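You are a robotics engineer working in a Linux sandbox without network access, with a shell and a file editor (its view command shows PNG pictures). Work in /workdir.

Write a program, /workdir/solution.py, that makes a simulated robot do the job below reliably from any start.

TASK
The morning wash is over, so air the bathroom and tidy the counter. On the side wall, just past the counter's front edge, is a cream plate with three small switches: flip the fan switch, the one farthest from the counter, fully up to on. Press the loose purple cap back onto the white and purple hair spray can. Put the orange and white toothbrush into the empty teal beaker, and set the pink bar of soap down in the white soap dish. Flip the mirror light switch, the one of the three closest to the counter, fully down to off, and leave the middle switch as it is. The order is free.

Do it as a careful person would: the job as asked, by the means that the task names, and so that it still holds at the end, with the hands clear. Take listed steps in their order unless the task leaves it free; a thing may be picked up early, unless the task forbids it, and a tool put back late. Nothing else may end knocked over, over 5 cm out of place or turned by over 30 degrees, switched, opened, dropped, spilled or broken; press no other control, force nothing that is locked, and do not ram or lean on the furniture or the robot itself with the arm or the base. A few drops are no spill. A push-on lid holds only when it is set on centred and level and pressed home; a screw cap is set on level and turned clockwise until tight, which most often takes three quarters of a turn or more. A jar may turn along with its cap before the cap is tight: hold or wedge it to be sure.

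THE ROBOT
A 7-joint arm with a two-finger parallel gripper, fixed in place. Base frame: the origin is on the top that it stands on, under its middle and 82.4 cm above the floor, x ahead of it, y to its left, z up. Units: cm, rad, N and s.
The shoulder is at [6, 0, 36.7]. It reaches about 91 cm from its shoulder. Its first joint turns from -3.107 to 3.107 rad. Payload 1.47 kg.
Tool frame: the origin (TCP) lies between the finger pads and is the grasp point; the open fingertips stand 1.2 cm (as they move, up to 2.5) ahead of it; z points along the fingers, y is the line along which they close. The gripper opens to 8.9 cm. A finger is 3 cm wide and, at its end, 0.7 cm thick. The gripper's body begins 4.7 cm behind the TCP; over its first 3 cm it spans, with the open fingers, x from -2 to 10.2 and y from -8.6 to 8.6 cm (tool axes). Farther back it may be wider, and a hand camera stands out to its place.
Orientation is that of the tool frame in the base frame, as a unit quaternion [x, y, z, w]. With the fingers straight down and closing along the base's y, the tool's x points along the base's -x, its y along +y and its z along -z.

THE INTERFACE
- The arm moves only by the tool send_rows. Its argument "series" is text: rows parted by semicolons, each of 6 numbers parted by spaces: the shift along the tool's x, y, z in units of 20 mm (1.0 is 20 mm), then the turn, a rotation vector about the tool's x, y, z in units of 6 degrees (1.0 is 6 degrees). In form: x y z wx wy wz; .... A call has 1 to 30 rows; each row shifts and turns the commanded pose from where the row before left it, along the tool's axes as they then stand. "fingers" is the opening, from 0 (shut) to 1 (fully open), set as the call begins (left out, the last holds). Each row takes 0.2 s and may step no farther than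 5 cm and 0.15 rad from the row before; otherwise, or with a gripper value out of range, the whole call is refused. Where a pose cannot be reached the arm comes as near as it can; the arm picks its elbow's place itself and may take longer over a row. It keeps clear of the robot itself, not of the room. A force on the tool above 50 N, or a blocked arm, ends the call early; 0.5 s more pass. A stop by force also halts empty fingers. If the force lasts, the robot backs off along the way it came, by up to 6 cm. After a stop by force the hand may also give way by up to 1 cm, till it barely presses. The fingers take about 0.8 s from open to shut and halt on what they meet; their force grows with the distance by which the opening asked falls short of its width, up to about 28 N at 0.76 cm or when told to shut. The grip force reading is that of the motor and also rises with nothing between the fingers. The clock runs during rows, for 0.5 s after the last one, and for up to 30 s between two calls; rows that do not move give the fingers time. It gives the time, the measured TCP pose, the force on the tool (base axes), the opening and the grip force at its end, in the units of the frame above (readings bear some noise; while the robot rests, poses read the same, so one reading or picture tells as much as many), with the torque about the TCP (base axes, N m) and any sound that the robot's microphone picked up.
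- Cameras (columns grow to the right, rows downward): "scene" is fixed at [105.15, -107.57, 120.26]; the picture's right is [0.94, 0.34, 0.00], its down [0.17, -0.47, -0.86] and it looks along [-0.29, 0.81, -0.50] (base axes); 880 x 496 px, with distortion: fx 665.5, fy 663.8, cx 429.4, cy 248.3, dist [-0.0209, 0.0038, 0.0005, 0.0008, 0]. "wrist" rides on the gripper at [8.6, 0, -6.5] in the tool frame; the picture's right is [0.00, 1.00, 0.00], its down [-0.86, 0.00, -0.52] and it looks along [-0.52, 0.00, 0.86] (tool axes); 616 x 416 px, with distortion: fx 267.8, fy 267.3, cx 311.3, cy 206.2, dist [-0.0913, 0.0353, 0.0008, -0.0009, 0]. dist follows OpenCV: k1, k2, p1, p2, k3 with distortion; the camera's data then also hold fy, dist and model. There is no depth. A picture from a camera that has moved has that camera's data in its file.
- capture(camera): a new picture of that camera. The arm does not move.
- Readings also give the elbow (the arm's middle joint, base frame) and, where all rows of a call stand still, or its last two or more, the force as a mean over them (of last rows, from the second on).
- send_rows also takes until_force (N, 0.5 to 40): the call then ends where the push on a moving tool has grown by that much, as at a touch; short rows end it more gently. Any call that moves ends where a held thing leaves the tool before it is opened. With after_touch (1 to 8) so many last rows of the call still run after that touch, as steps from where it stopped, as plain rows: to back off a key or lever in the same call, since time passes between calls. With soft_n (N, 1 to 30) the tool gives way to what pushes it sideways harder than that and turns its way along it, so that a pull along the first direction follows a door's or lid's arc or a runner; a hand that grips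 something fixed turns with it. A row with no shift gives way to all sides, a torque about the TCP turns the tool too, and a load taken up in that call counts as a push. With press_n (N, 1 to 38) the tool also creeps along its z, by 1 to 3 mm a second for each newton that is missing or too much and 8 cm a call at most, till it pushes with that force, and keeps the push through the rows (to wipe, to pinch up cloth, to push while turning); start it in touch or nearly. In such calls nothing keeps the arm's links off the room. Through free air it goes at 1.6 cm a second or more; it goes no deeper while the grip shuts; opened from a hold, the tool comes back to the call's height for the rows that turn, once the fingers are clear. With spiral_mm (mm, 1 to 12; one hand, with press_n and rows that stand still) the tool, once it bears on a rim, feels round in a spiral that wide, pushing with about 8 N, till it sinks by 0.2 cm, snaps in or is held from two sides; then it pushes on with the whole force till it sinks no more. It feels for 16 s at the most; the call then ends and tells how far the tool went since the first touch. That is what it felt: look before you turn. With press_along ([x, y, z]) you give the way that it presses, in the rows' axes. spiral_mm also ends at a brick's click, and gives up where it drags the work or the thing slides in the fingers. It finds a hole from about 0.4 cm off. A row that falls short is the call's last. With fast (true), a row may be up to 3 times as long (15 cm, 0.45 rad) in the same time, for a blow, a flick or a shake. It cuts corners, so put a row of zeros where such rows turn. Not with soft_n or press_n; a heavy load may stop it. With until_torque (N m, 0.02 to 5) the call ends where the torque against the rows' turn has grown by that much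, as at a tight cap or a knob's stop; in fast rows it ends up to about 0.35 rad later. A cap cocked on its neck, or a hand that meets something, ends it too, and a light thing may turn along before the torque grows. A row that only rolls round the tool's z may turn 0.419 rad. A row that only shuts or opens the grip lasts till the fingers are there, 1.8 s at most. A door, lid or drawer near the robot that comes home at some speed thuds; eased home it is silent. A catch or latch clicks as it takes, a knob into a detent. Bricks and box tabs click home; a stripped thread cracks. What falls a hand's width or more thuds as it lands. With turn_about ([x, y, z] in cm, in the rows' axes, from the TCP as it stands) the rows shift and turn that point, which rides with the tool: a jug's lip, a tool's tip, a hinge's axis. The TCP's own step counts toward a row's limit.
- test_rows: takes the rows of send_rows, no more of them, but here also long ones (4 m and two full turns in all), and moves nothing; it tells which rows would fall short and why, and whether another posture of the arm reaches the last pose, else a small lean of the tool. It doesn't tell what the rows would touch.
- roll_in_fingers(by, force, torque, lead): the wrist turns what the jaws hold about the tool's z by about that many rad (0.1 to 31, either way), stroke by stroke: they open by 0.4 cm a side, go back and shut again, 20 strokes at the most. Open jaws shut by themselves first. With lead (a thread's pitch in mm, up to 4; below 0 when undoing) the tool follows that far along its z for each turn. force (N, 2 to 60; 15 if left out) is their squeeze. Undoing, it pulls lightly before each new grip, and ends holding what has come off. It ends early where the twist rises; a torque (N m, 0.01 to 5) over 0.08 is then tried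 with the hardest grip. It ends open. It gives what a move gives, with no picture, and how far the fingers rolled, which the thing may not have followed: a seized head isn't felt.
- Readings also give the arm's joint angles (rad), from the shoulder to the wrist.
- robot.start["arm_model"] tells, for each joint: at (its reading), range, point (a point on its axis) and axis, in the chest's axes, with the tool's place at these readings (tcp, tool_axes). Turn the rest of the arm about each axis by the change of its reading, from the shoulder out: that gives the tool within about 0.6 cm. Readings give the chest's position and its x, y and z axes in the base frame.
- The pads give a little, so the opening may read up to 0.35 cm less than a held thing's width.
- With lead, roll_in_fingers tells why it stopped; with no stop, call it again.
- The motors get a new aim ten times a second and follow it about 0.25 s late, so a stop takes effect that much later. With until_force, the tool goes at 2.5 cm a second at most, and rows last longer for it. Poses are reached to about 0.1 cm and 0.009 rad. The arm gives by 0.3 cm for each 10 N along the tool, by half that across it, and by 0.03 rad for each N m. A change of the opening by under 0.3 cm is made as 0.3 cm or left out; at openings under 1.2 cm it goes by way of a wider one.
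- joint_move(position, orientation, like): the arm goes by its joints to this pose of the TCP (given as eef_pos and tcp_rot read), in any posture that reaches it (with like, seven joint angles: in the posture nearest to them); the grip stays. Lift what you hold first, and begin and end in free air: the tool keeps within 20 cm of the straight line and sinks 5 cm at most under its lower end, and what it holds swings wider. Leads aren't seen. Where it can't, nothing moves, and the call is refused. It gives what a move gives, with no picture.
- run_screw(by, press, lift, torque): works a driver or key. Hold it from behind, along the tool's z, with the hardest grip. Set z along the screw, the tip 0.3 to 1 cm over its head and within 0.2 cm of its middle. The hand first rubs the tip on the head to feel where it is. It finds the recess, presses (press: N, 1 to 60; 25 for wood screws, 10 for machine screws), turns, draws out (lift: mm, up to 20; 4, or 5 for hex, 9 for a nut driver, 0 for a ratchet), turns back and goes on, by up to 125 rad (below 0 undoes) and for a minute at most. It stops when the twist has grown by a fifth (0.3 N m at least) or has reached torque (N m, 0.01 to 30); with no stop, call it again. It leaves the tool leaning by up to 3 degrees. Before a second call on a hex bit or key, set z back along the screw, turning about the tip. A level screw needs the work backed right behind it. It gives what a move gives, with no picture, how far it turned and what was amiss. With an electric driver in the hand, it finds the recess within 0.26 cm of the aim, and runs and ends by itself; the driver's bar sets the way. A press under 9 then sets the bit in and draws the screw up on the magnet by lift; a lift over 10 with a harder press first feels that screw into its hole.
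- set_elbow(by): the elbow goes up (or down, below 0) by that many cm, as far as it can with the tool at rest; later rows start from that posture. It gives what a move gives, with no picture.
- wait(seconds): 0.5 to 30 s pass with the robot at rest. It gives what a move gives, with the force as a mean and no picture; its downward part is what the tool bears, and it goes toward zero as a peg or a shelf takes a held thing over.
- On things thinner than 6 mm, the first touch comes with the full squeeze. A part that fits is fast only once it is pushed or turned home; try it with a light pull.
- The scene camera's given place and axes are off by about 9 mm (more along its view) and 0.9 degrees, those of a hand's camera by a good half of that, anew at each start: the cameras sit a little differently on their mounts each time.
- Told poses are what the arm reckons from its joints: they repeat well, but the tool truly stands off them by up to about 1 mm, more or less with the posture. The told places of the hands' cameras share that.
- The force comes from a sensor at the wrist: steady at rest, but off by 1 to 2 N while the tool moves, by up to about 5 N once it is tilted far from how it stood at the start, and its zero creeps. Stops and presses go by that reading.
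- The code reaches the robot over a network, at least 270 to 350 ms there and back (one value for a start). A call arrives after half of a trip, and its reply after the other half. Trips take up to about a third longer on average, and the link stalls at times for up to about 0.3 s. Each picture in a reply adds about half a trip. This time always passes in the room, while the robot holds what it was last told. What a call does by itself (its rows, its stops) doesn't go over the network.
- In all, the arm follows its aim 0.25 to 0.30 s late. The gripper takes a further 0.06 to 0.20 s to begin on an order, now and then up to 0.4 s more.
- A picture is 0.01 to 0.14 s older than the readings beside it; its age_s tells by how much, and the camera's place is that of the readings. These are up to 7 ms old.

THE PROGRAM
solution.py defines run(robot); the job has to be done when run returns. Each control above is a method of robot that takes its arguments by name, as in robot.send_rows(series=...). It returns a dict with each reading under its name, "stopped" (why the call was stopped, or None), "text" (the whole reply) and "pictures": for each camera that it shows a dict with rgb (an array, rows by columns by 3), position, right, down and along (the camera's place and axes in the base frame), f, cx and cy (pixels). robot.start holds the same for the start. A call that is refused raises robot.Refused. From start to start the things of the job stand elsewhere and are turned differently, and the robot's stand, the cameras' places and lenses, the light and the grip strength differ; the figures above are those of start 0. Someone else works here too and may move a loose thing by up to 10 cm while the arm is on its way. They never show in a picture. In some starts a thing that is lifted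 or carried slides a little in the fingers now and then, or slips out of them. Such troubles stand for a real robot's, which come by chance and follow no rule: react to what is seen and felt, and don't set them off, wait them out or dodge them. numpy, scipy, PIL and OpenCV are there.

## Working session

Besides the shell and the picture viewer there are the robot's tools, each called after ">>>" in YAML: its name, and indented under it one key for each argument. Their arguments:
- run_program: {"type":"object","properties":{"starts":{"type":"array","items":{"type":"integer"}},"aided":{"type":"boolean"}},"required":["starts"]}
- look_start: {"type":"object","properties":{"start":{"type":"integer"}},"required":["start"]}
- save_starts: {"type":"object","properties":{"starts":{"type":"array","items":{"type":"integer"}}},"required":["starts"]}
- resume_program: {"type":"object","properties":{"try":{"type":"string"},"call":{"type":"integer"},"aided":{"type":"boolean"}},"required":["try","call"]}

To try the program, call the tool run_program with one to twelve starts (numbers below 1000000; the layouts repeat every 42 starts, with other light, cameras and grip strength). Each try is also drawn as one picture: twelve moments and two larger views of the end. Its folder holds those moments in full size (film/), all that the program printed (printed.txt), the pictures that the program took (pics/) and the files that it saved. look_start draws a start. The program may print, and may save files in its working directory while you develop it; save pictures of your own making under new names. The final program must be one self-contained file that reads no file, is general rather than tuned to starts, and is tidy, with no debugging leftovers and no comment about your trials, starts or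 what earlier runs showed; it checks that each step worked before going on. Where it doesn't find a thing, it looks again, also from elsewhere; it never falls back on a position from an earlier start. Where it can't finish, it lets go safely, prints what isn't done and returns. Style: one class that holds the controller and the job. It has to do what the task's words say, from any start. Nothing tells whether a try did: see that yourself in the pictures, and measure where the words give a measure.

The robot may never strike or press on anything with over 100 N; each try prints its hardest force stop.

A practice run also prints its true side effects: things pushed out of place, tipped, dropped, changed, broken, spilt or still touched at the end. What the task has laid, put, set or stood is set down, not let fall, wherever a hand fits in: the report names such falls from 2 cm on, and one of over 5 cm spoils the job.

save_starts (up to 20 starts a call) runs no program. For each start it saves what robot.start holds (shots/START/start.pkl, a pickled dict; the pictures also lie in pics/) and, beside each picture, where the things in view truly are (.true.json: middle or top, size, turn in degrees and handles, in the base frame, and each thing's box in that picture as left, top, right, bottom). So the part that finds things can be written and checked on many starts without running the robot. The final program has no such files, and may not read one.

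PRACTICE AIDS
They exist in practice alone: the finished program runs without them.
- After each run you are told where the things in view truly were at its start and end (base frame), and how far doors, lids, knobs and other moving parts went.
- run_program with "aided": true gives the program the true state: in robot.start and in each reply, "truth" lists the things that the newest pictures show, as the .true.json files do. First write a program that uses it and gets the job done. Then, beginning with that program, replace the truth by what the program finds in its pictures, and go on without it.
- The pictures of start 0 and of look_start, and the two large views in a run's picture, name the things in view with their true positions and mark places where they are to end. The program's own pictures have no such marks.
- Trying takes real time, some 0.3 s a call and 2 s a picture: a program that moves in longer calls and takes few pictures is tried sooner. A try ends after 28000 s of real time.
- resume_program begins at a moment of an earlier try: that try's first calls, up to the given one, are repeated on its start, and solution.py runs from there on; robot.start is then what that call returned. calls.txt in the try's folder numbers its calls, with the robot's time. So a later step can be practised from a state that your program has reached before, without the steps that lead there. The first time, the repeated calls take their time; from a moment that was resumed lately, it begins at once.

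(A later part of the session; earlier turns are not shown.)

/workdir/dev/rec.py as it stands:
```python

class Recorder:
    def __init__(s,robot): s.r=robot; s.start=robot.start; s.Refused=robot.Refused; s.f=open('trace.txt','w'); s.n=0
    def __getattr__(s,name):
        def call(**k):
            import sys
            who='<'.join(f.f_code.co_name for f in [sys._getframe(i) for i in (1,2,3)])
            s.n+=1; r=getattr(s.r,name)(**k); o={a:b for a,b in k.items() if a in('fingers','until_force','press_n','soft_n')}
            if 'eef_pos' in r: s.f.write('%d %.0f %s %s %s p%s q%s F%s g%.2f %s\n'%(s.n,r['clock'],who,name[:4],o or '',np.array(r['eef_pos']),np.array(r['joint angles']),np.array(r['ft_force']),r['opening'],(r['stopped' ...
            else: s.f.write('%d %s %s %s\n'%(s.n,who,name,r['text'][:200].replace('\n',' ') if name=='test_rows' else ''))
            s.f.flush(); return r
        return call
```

>>> run_program:
  starts: [14,17,26,21,12,57,4,32]
  aided: true

```text
start 14: the program ran to its end; ended at 607 s after 326 calls; force stops 0; side effects: none; picture: runs/029_start14/film.png
truly, at the start (base frame, cm): fan switch middle [92.0, 40.2, 32.0], turned to -26.0 degrees (shut -26.0, open 26.0); hair spray can middle [44.0, 36.3, 7.7], turned -69.0 degrees; toothbrush middle [62.3, 50.7, 0.8], turned -145.0 degrees; tooth beaker middle [46.9, 52.2, 5.0], turned -64.0 degrees; bar of soap middle [14.1, 23.0, 1.5], turned 24.0 degrees; soap dish middle [32.5, 38.2, 1.2], turned 45.0 degrees; mirror light switch middle [85.5, 46.7, 33.2], turned to 26.0 degrees (shut -26.0, open 26.0)
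truly, at the end (base frame, cm): fan switch middle [92.0, 40.2, 33.2], turned to 25.8 degrees (shut -26.0, open 26.0); hair spray can middle [44.2, 36.4, 7.7], turned -69.0 degrees; toothbrush middle [48.7, 51.8, 9.0], turned -18.0 degrees; tooth beaker middle [46.9, 52.2, 5.0], turned -64.0 degrees; bar of soap middle [32.8, 38.0, 2.4], turned -135.0 degrees; soap dish middle [32.5, 38.2, 1.2], turned 45.0 degrees; mirror light switch middle [85.5, 46.7, 32.0], turned to -26.0 degrees (shut -26.0, open 26.0); lid middle [44.2, 36.4, 14.4], turned 64.0 degrees; hairbrush middle [24.0, 44.6, 2.0], turned 49.0 degrees; hair dryer plug middle [50.9, 79.2, 19.6], turned -45.0 degrees; hair dryer cord middle [31.5, 71.8, 1.8]; hair dryer middle [11.3, 56.0, 2.6], turned -9.0 degrees; top right drawer middle [44.6, 55.8, -15.2], slid to 0.0 (shut 0.0, open 42.0); dryer nozzle middle [10.4, 44.0, 2.8], turned -9.0 degrees; hair dryer switch middle [10.1, 59.0, 2.3], slid to -0.0 (shut 0.0, open 3.0); ceiling light switch middle [88.7, 43.4, 33.2], turned to 26.0 degrees (shut -26.0, open 26.0)
truly, parts that move: fan switch turns from -26 (shut) to 26 (open) degrees: -26 at the start, -26 to 26 on the way, 25.8 at the end; mirror light switch turns from -26 (shut) to 26 (open) degrees: 26 at the start, -26 to 26 on the way, -26 at the end; ceiling light switch turns from -26 (shut) to 26 (open) degrees: 26 at the start, 26 to 26 on the way, 26 at the end; right cupboard door turns from 0 (shut) to 105 (open) degrees: 0 at the start, 0 to 0 on the way, 0 at the end; shampoo bottle flip lid turns from 0 (shut) to 150 (open) degrees: -0 at the start, -0 to -0 on the way, -0 at the end; top right drawer slides from 0 (shut) to 420 (open) mm: 0 at the start, 0 to 0 on the way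, 0 at the end; hair dryer switch slides from 0 (shut) to 30 (open) mm: -0 at the start, -0 to -0 on the way, -0 at the end; middle right drawer slides from 0 (shut) to 420 (open) mm: 0 at the start, 0 to 0 on the way, 0 at the end
448 again the brush slipped out of the fingers
448 SETBACK the brush slipped out of the fingers
528 again the beaker is no longer where it was
The job is done.

start 17: the program ran to its end; ended at 559 s after 306 calls; force stops 0; side effects: none; picture: runs/029_start17/film.png
truly, at the start (base frame, cm): fan switch middle [93.4, -36.6, 32.0], turned to -26.0 degrees (shut -26.0, open 26.0); hair spray can middle [77.0, -1.1, 7.7], turned 91.0 degrees; toothbrush middle [69.3, -7.4, 0.8], turned -72.0 degrees; tooth beaker middle [69.2, 9.3, 5.0], turned 135.0 degrees; bar of soap middle [22.9, -8.6, 1.5], turned -95.0 degrees; soap dish middle [27.0, 11.1, 1.2], turned -146.0 degrees; mirror light switch middle [93.4, -27.4, 33.2], turned to 26.0 degrees (shut -26.0, open 26.0)
truly, at the end (base frame, cm): fan switch middle [93.4, -36.6, 33.2], turned to 26.0 degrees (shut -26.0, open 26.0); hair spray can middle [77.1, -1.1, 7.7], turned 90.0 degrees; toothbrush middle [71.0, 9.6, 9.0], turned 4.0 degrees; tooth beaker middle [69.2, 9.3, 5.0], turned 135.0 degrees; bar of soap middle [27.2, 11.3, 2.4], turned 34.0 degrees; soap dish middle [27.0, 11.1, 1.2], turned -145.0 degrees; mirror light switch middle [93.4, -27.4, 32.0], turned to -26.0 degrees (shut -26.0, open 26.0); lid middle [77.1, -1.1, 14.4], turned 40.0 degrees; hairbrush middle [48.5, 14.6, 2.0], turned 4.0 degrees; hair dryer plug middle [92.0, 20.0, 19.6], turned -90.0 degrees; hair dryer cord middle [73.0, 28.5, 1.8]; hair dryer middle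 [47.6, 31.6, 2.6], turned -54.0 degrees; dryer nozzle middle [38.5, 23.7, 2.8], turned -54.0 degrees; hair dryer switch middle [48.8, 34.6, 2.3], slid to -0.0 (shut 0.0, open 3.0); top right drawer middle [70.9, 7.9, -15.2], slid to 0.0 (shut 0.0, open 42.0); toothbrush head middle [74.0, 48.7, 20.4], turned 0.0 degrees
truly, parts that move: fan switch turns from -26 (shut) to 26 (open) degrees: -26 at the start, -26 to 26 on the way, 26 at the end; mirror light switch turns from -26 (shut) to 26 (open) degrees: 26 at the start, -26 to 26 on the way, -26 at the end; hair dryer switch slides from 0 (shut) to 30 (open) mm: -0 at the start, -0 to -0 on the way, -0 at the end; ceiling light switch turns from -26 (shut) to 26 (open) degrees: 26 at the start, 26 to 26 on the way, 26 at the end; top right drawer slides from 0 (shut) to 420 (open) mm: 0 at the start, 0 to 0 on the way, 0 at the end; toothbrush button slides from 0 (shut) to 2 (open) mm: -0 at the start, -0 to -0 on the way, -0 at the end; right cupboard door turns from 0 (shut) to 105 (open) degrees: 0 at the start, 0 to 0 on the way, 0 at the end; left cupboard door turns from 0 (shut) to 105 (open) degrees: 0 at the start, 0 to 0 on the way, 0 at the end
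257 SETBACK the soap is no longer where it was
312 again the robot refused a move (it found no way there; nothing moved)
The job is done.

start 26: the program ran to its end; ended at 504 s after 266 calls; force stops 0; side effects: none; picture: runs/029_start26/film.png
truly, at the start (base frame, cm): fan switch middle [84.9, 19.0, 32.0], turned to -26.0 degrees (shut -26.0, open 26.0); hair spray can middle [57.0, 30.0, 7.7], turned 165.0 degrees; toothbrush middle [45.5, 17.2, 0.8], turned 171.0 degrees; tooth beaker middle [35.8, 27.3, 5.0], turned -42.0 degrees; bar of soap middle [16.9, -12.0, 1.5], turned 113.0 degrees; soap dish middle [22.3, 6.3, 1.2], turned -107.0 degrees; mirror light switch middle [78.4, 25.5, 33.2], turned to 26.0 degrees (shut -26.0, open 26.0)
truly, at the end (base frame, cm): fan switch middle [84.9, 19.0, 33.2], turned to 26.0 degrees (shut -26.0, open 26.0); hair spray can middle [57.1, 29.8, 7.7], turned 165.0 degrees; toothbrush middle [34.9, 25.7, 9.0], turned -120.0 degrees; tooth beaker middle [35.8, 27.3, 5.0], turned -42.0 degrees; bar of soap middle [22.5, 6.2, 2.5], turned -107.0 degrees; soap dish middle [22.3, 6.3, 1.2], turned -107.0 degrees; mirror light switch middle [78.4, 25.5, 32.0], turned to -25.9 degrees (shut -26.0, open 26.0); lid middle [57.1, 29.8, 14.4], turned 36.0 degrees; hairbrush middle [16.9, 23.4, 2.0], turned 49.0 degrees; hair dryer middle [4.2, 34.8, 2.6], turned -9.0 degrees; hair dryer plug middle [43.8, 57.9, 19.6], turned -45.0 degrees; hair dryer cord middle [24.4, 50.6, 1.8]; hair dryer switch middle [3.0, 37.8, 2.3], slid to -0.0 (shut 0.0, open 3.0); top right drawer middle [37.5, 34.6, -15.2], slid to 0.0 (shut 0.0, open 42.0); refill cap middle [-9.5, 30.8, 18.9], turned 39.0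 degrees
truly, parts that move: fan switch turns from -26 (shut) to 26 (open) degrees: -26 at the start, -26 to 26 on the way, 26 at the end; mirror light switch turns from -26 (shut) to 26 (open) degrees: 26 at the start, -25.9 to 26 on the way, -25.9 at the end; ceiling light switch turns from -26 (shut) to 26 (open) degrees: 26 at the start, 26 to 26 on the way, 26 at the end; hair dryer switch slides from 0 (shut) to 30 (open) mm: -0 at the start, -0 to -0 on the way, -0 at the end; top right drawer slides from 0 (shut) to 420 (open) mm: 0 at the start, 0 to 0 on the way, 0 at the end; left cupboard door turns from 0 (shut) to 105 (open) degrees: 0 at the start, 0 to 0 on the way, 0 at the end; right cupboard door turns from 0 (shut) to 105 (open) degrees: 0 at the start, 0 to 0 on the way, 0 at the end; middle right drawer slides from 0 (shut) to 420 (open) mm: 0 at the start, 0 to 0 on the way, 0 at the end
The job is done.

start 21: the program ran to its end; ended at 554 s after 293 calls; force stops 0; side effects: none; picture: runs/029_start21/film.png
truly, at the start (base frame, cm): fan switch middle [93.4, -36.6, 32.0], turned to -26.0 degrees (shut -26.0, open 26.0); hair spray can middle [81.4, -11.1, 7.7], turned -80.0 degrees; toothbrush middle [61.0, -11.2, 0.8], turned -8.0 degrees; tooth beaker middle [66.0, -2.7, 5.0], turned -133.0 degrees; bar of soap middle [30.4, 0.4, 1.5], turned 65.0 degrees; soap dish middle [50.0, 4.0, 1.2], turned 0.0 degrees; mirror light switch middle [93.4, -27.4, 33.2], turned to 26.0 degrees (shut -26.0, open 26.0)
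truly, at the end (base frame, cm): fan switch middle [93.4, -36.6, 33.2], turned to 26.0 degrees (shut -26.0, open 26.0); hair spray can middle [81.4, -11.3, 7.7], turned -80.0 degrees; toothbrush middle [67.8, -2.8, 9.0], turned 4.0 degrees; tooth beaker middle [66.0, -2.6, 5.0], turned -132.0 degrees; bar of soap middle [49.9, 4.0, 2.4], turned -1.0 degrees; soap dish middle [50.0, 4.0, 1.2], turned 0.0 degrees; mirror light switch middle [93.4, -27.4, 32.0], turned to -26.0 degrees (shut -26.0, open 26.0); lid middle [81.4, -11.3, 14.4], turned -2.0 degrees; hairbrush middle [48.5, 14.6, 2.0], turned 4.0 degrees; hair dryer middle [47.6, 31.6, 2.6], turned -54.0 degrees; hair dryer plug middle [92.0, 20.0, 19.6], turned -90.0 degrees; hair dryer cord middle [73.0, 28.5, 1.8]; dryer nozzle middle [38.5, 23.7, 2.8], turned -54.0 degrees; top right drawer middle [70.9, 7.9, -15.2], slid to 0.0 (shut 0.0, open 42.0); ceiling light switch middle [93.4, -32.0, 33.2], turned to 26.0 degrees (shut -26.0, open 26.0); hair dryer switch middle [48.8, 34.6, 2.3], slid to -0.0 (shut 0.0, open 3.0)
truly, parts that move: fan switch turns from -26 (shut) to 26 (open) degrees: -26 at the start, -26 to 26 on the way, 26 at the end; mirror light switch turns from -26 (shut) to 26 (open) degrees: 26 at the start, -26 to 26 on the way, -26 at the end; hair dryer switch slides from 0 (shut) to 30 (open) mm: -0 at the start, -0 to -0 on the way, -0 at the end; ceiling light switch turns from -26 (shut) to 26 (open) degrees: 26 at the start, 26 to 26 on the way, 26 at the end; top right drawer slides from 0 (shut) to 420 (open) mm: 0 at the start, 0 to 0 on the way, 0 at the end; middle right drawer slides from 0 (shut) to 420 (open) mm: 0 at the start, 0 to 0 on the way, 0 at the end; right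 cupboard door turns from 0 (shut) to 105 (open) degrees: 0 at the start, 0 to 0 on the way, 0 at the end
377 SETBACK the hand met something on its way
The job is done.

start 12: the program ran to its end; ended at 460 s after 238 calls; force stops 0; side effects: none; picture: runs/029_start12/film.png
truly, at the start (base frame, cm): fan switch middle [93.4, -36.6, 32.0], turned to -26.0 degrees (shut -26.0, open 26.0); hair spray can middle [61.1, -0.5, 7.7], turned 180.0 degrees; toothbrush middle [75.8, -10.2, 0.8], turned -27.0 degrees; tooth beaker middle [71.2, 4.8, 5.0], turned 35.0 degrees; bar of soap middle [27.8, 11.6, 1.5], turned 76.0 degrees; soap dish middle [33.1, -7.8, 1.2], turned 5.0 degrees; mirror light switch middle [93.4, -27.4, 33.2], turned to 26.0 degrees (shut -26.0, open 26.0); refill cap middle [35.0, 38.5, 18.9], turned -6.0 degrees
truly, at the end (base frame, cm): fan switch middle [93.4, -36.6, 33.2], turned to 25.5 degrees (shut -26.0, open 26.0); hair spray can middle [61.3, -0.4, 7.7], turned 179.0 degrees; toothbrush middle [71.4, 6.6, 9.0], turned 85.0 degrees; tooth beaker middle [71.2, 4.8, 5.0], turned 35.0 degrees; bar of soap middle [33.0, -7.7, 2.4], turned 5.0 degrees; soap dish middle [33.1, -7.8, 1.2], turned 5.0 degrees; mirror light switch middle [93.4, -27.4, 32.0], turned to -25.9 degrees (shut -26.0, open 26.0); lid middle [61.3, -0.4, 14.4], turned 0.0 degrees; hair dryer plug middle [92.0, 20.0, 19.6], turned -90.0 degrees; hairbrush middle [48.5, 14.6, 2.0], turned 4.0 degrees; hair dryer cord middle [73.0, 28.5, 1.8]; hair dryer middle [47.6, 31.6, 2.6], turned -54.0 degrees; top right drawer middle [70.9, 7.9, -15.2], slid to 0.0 (shut 0.0, open 42.0); ceiling light switch middle [93.4, -32.0, 33.2],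 turned to 26.0 degrees (shut -26.0, open 26.0); dryer nozzle middle [38.5, 23.7, 2.8], turned -54.0 degrees
truly, parts that move: fan switch turns from -26 (shut) to 26 (open) degrees: -26 at the start, -26 to 26 on the way, 25.5 at the end; mirror light switch turns from -26 (shut) to 26 (open) degrees: 26 at the start, -25.9 to 26 on the way, -25.9 at the end; shampoo bottle flip lid turns from 0 (shut) to 150 (open) degrees: -0 at the start, -0 to -0 on the way, -0 at the end; hair dryer switch slides from 0 (shut) to 30 (open) mm: -0 at the start, -0 to -0 on the way, -0 at the end; ceiling light switch turns from -26 (shut) to 26 (open) degrees: 26 at the start, 26 to 26 on the way, 26 at the end; top right drawer slides from 0 (shut) to 420 (open) mm: 0 at the start, 0 to 0 on the way, 0 at the end; right cupboard door turns from 0 (shut) to 105 (open) degrees: 0 at the start, 0 to 0 on the way, 0 at the end; middle right drawer slides from 0 (shut) to 420 (open) mm: 0 at the start, 0 to 0 on the way, 0 at the end
The job is done.

start 57: the program ran to its end; ended at 633 s after 355 calls; force stops 0; side effects: none; picture: runs/029_start57/film.png
truly, at the start (base frame, cm): fan switch middle [33.1, -84.9, 32.0], turned to -26.0 degrees (shut -26.0, open 26.0); hair spray can middle [46.1, -52.4, 7.7], turned -107.0 degrees; toothbrush middle [28.9, -47.6, 0.8], turned -60.0 degrees; tooth beaker middle [61.7, -48.8, 5.0], turned -34.0 degrees; bar of soap middle [8.4, -21.4, 1.5], turned -63.0 degrees; soap dish middle [48.3, -37.0, 1.2], turned -145.0 degrees; mirror light switch middle [39.7, -78.4, 33.2], turned to 26.0 degrees (shut -26.0, open 26.0); refill cap middle [44.9, 9.6, 18.9], turned -51.0 degrees
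truly, at the end (base frame, cm): fan switch middle [33.1, -84.9, 33.2], turned to 26.0 degrees (shut -26.0, open 26.0); hair spray can middle [46.2, -52.4, 7.7], turned -107.0 degrees; toothbrush middle [63.4, -49.7, 9.0], turned -27.0 degrees; tooth beaker middle [61.7, -48.8, 5.0], turned -35.0 degrees; bar of soap middle [48.4, -36.9, 2.4], turned 30.0 degrees; soap dish middle [48.3, -37.0, 1.2], turned -145.0 degrees; mirror light switch middle [39.7, -78.4, 32.0], turned to -26.0 degrees (shut -26.0, open 26.0); lid middle [46.2, -52.4, 14.4], turned -43.0 degrees; hair dryer plug middle [72.1, -43.8, 19.6], turned -135.0 degrees; hair dryer cord middle [64.7, -24.4, 1.8]; toothbrush charger cord middle [83.4, -22.8, 7.4]; hairbrush middle [37.5, -16.9, 2.0], turned -41.0 degrees; top right drawer middle [48.7, -37.5, -15.2], slid to 0.0 (shut 0.0, open 42.0); ceiling light switch middle [36.4, -81.6, 33.2], turned to 26.0 degrees (shut -26.0, open 26.0); toothbrush head middle [79.7, -10.8, 20.4], turned -45.0 degrees; hair dryer middle [49.0, -4.2, 2.6], turned -99.0 degrees
truly, parts that move: fan switch turns from -26 (shut) to 26 (open) degrees: -26 at the start, -26 to 26 on the way, 26 at the end; mirror light switch turns from -26 (shut) to 26 (open) degrees: 26 at the start, -26 to 26 on the way, -26 at the end; hair dryer switch slides from 0 (shut) to 30 (open) mm: -0 at the start, -0 to -0 on the way, -0 at the end; ceiling light switch turns from -26 (shut) to 26 (open) degrees: 26 at the start, 26 to 26 on the way, 26 at the end; top right drawer slides from 0 (shut) to 420 (open) mm: 0 at the start, 0 to 0 on the way, 0 at the end; right cupboard door turns from 0 (shut) to 105 (open) degrees: 0 at the start, 0 to 0 on the way, 0 at the end; middle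 right drawer slides from 0 (shut) to 420 (open) mm: 0 at the start, 0 to 0 on the way, 0 at the end; toothbrush button slides from 0 (shut) to 2 (open) mm: -0 at the start, -0 to -0 on the way, -0 at the end
247 SETBACK the soap is no longer where it was
358 SETBACK the cap is no longer where it was
383 SETBACK the beaker is no longer where it was
The job is done.

start 4: the program ran to its end; ended at 531 s after 288 calls; force stops 0; side effects: none; picture: runs/029_start4/film.png
truly, at the start (base frame, cm): fan switch middle [88.4, -36.6, 32.0], turned to -26.0 degrees (shut -26.0, open 26.0); hair spray can middle [82.3, 3.8, 7.7], turned 59.0 degrees; toothbrush middle [50.4, -7.1, 0.8], turned 165.0 degrees; tooth beaker middle [70.8, -7.5, 5.0], turned 128.0 degrees; bar of soap middle [22.7, 7.4, 1.5], turned 86.0 degrees; soap dish middle [34.7, -5.4, 1.2], turned 85.0 degrees; mirror light switch middle [88.4, -27.4, 33.2], turned to 26.0 degrees (shut -26.0, open 26.0)
truly, at the end (base frame, cm): fan switch middle [88.4, -36.6, 33.2], turned to 26.0 degrees (shut -26.0, open 26.0); hair spray can middle [82.3, 3.8, 7.7], turned 59.0 degrees; toothbrush middle [71.4, -5.8, 9.0], turned 76.0 degrees; tooth beaker middle [70.8, -7.5, 5.0], turned 128.0 degrees; bar of soap middle [34.7, -5.5, 2.4], turned -96.0 degrees; soap dish middle [34.7, -5.4, 1.2], turned 85.0 degrees; mirror light switch middle [88.4, -27.4, 32.0], turned to -26.0 degrees (shut -26.0, open 26.0); lid middle [82.3, 3.8, 14.4], turned -11.0 degrees; hair dryer plug middle [87.0, 20.0, 19.6], turned -90.0 degrees; hairbrush middle [43.5, 14.6, 2.0], turned 4.0 degrees; ceiling light switch middle [88.4, -32.0, 33.2], turned to 26.0 degrees (shut -26.0, open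 26.0); hair dryer cord middle [68.0, 28.5, 1.8]; top right drawer middle [66.0, 7.9, -15.2], slid to 0.0 (shut 0.0, open 42.0); hair dryer middle [42.6, 31.6, 2.6], turned -54.0 degrees
truly, parts that move: fan switch turns from -26 (shut) to 26 (open) degrees: -26 at the start, -26 to 26 on the way, 26 at the end; mirror light switch turns from -26 (shut) to 26 (open) degrees: 26 at the start, -26 to 26 on the way, -26 at the end; hair dryer switch slides from 0 (shut) to 30 (open) mm: -0 at the start, -0 to -0 on the way, -0 at the end; ceiling light switch turns from -26 (shut) to 26 (open) degrees: 26 at the start, 26 to 26 on the way, 26 at the end; top right drawer slides from 0 (shut) to 420 (open) mm: 0 at the start, 0 to 0 on the way, 0 at the end; shampoo bottle flip lid turns from 0 (shut) to 150 (open) degrees: -0 at the start, -0 to -0 on the way, -0 at the end; right cupboard door turns from 0 (shut) to 105 (open) degrees: 0 at the start, 0 to 0 on the way, 0 at the end; middle right drawer slides from 0 (shut) to 420 (open) mm: 0 at the start, 0 to 0 on the way, 0 at the end
174 SETBACK the soap is no longer where it was
The job is done.

start 32: the program ran to its end; ended at 577 s after 321 calls; force stops 0; side effects: none; picture: runs/029_start32/film.png
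truly, at the start (base frame, cm): fan switch middle [84.9, 33.1, 32.0], turned to -26.0 degrees (shut -26.0, open 26.0); hair spray can middle [59.2, 52.2, 7.7], turned -145.0 degrees; toothbrush middle [50.0, 33.9, 0.8], turned -145.0 degrees; tooth beaker middle [39.5, 48.6, 5.0], turned -141.0 degrees; bar of soap middle [20.4, 7.1, 1.5], turned 120.0 degrees; soap dish middle [27.2, 23.0, 1.2], turned -53.0 degrees; mirror light switch middle [78.4, 39.6, 33.2], turned to 26.0 degrees (shut -26.0, open 26.0)
truly, at the end (base frame, cm): fan switch middle [84.9, 33.1, 33.2], turned to 26.0 degrees (shut -26.0, open 26.0); hair spray can middle [59.3, 52.4, 7.7], turned -145.0 degrees; toothbrush middle [37.7, 48.9, 9.0], turned 163.0 degrees; tooth beaker middle [39.5, 48.6, 5.0], turned -141.0 degrees; bar of soap middle [27.2, 23.1, 2.4], turned 128.0 degrees; soap dish middle [27.2, 23.0, 1.2], turned -53.0 degrees; mirror light switch middle [78.4, 39.6, 32.0], turned to -26.0 degrees (shut -26.0, open 26.0); lid middle [59.3, 52.4, 14.4], turned 165.0 degrees; hairbrush middle [16.9, 37.5, 2.0], turned 49.0 degrees; hair dryer plug middle [43.8, 72.1, 19.6], turned -45.0 degrees; hair dryer cord middle [24.4, 64.7, 1.8]; hair dryer middle [4.2, 49.0, 2.6], turned -9.0 degrees; dryer nozzle middle [3.4, 36.9, 2.8], turned -9.0 degrees; top right drawer middle [37.5, 48.7, -15.2], slid to 0.0 (shut 0.0, open 42.0); hair dryer switch middle [3.0, 51.9, 2.3], slid to -0.0 (shut 0.0, open 3.0); toothbrush charger plug middle [29.7, 86.2, 19.6], turned -45.0 degrees
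truly, parts that move: fan switch turns from -26 (shut) to 26 (open) degrees: -26 at the start, -26 to 26 on the way, 26 at the end; mirror light switch turns from -26 (shut) to 26 (open) degrees: 26 at the start, -26 to 26 on the way, -26 at the end; ceiling light switch turns from -26 (shut) to 26 (open) degrees: 26 at the start, 26 to 26 on the way, 26 at the end; top right drawer slides from 0 (shut) to 420 (open) mm: 0 at the start, 0 to 0 on the way, 0 at the end; right cupboard door turns from 0 (shut) to 105 (open) degrees: 0 at the start, 0 to 0 on the way, 0 at the end; hair dryer switch slides from 0 (shut) to 30 (open) mm: -0 at the start, -0 to -0 on the way, -0 at the end; middle right drawer slides from 0 (shut) to 420 (open) mm: 0 at the start, 0 to 0 on the way, 0 at the end
200 again the robot refused a move (it found no way there; nothing moved)
200 SETBACK the robot refused a move (it found no way there; nothing moved)
200 SETBACK the robot refused a move (it found no way there; nothing moved)
The job is done.
```

```bash
cd /workdir; ls; wc -l src/*.py dev/rec.py dev/watch.py; cat mk.sh; ls runs | tail -12
```

```text
__pycache__
dev
mk.sh
old
pics
runs
shots
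solution.py
src
start0
view
  233 src/a_base.py
  166 src/b_see.py
  216 src/c2_look.py
  195 src/c_arm.py
  169 src/d_plan.py
  311 src/e_job.py
   12 dev/rec.py
   41 dev/watch.py
 1343 total
#!/bin/bash
cd /workdir; cat src/a_base.py src/b_see.py src/c_arm.py src/c2_look.py src/d_plan.py src/e_job.py dev/rec.py dev/watch.py "$@" > solution.py; python3 -m py_compile solution.py
027_start10
027_start6
028_start10
028_start22
029_start12
029_start14
029_start17
029_start21
029_start26
029_start32
029_start4
029_start57
```

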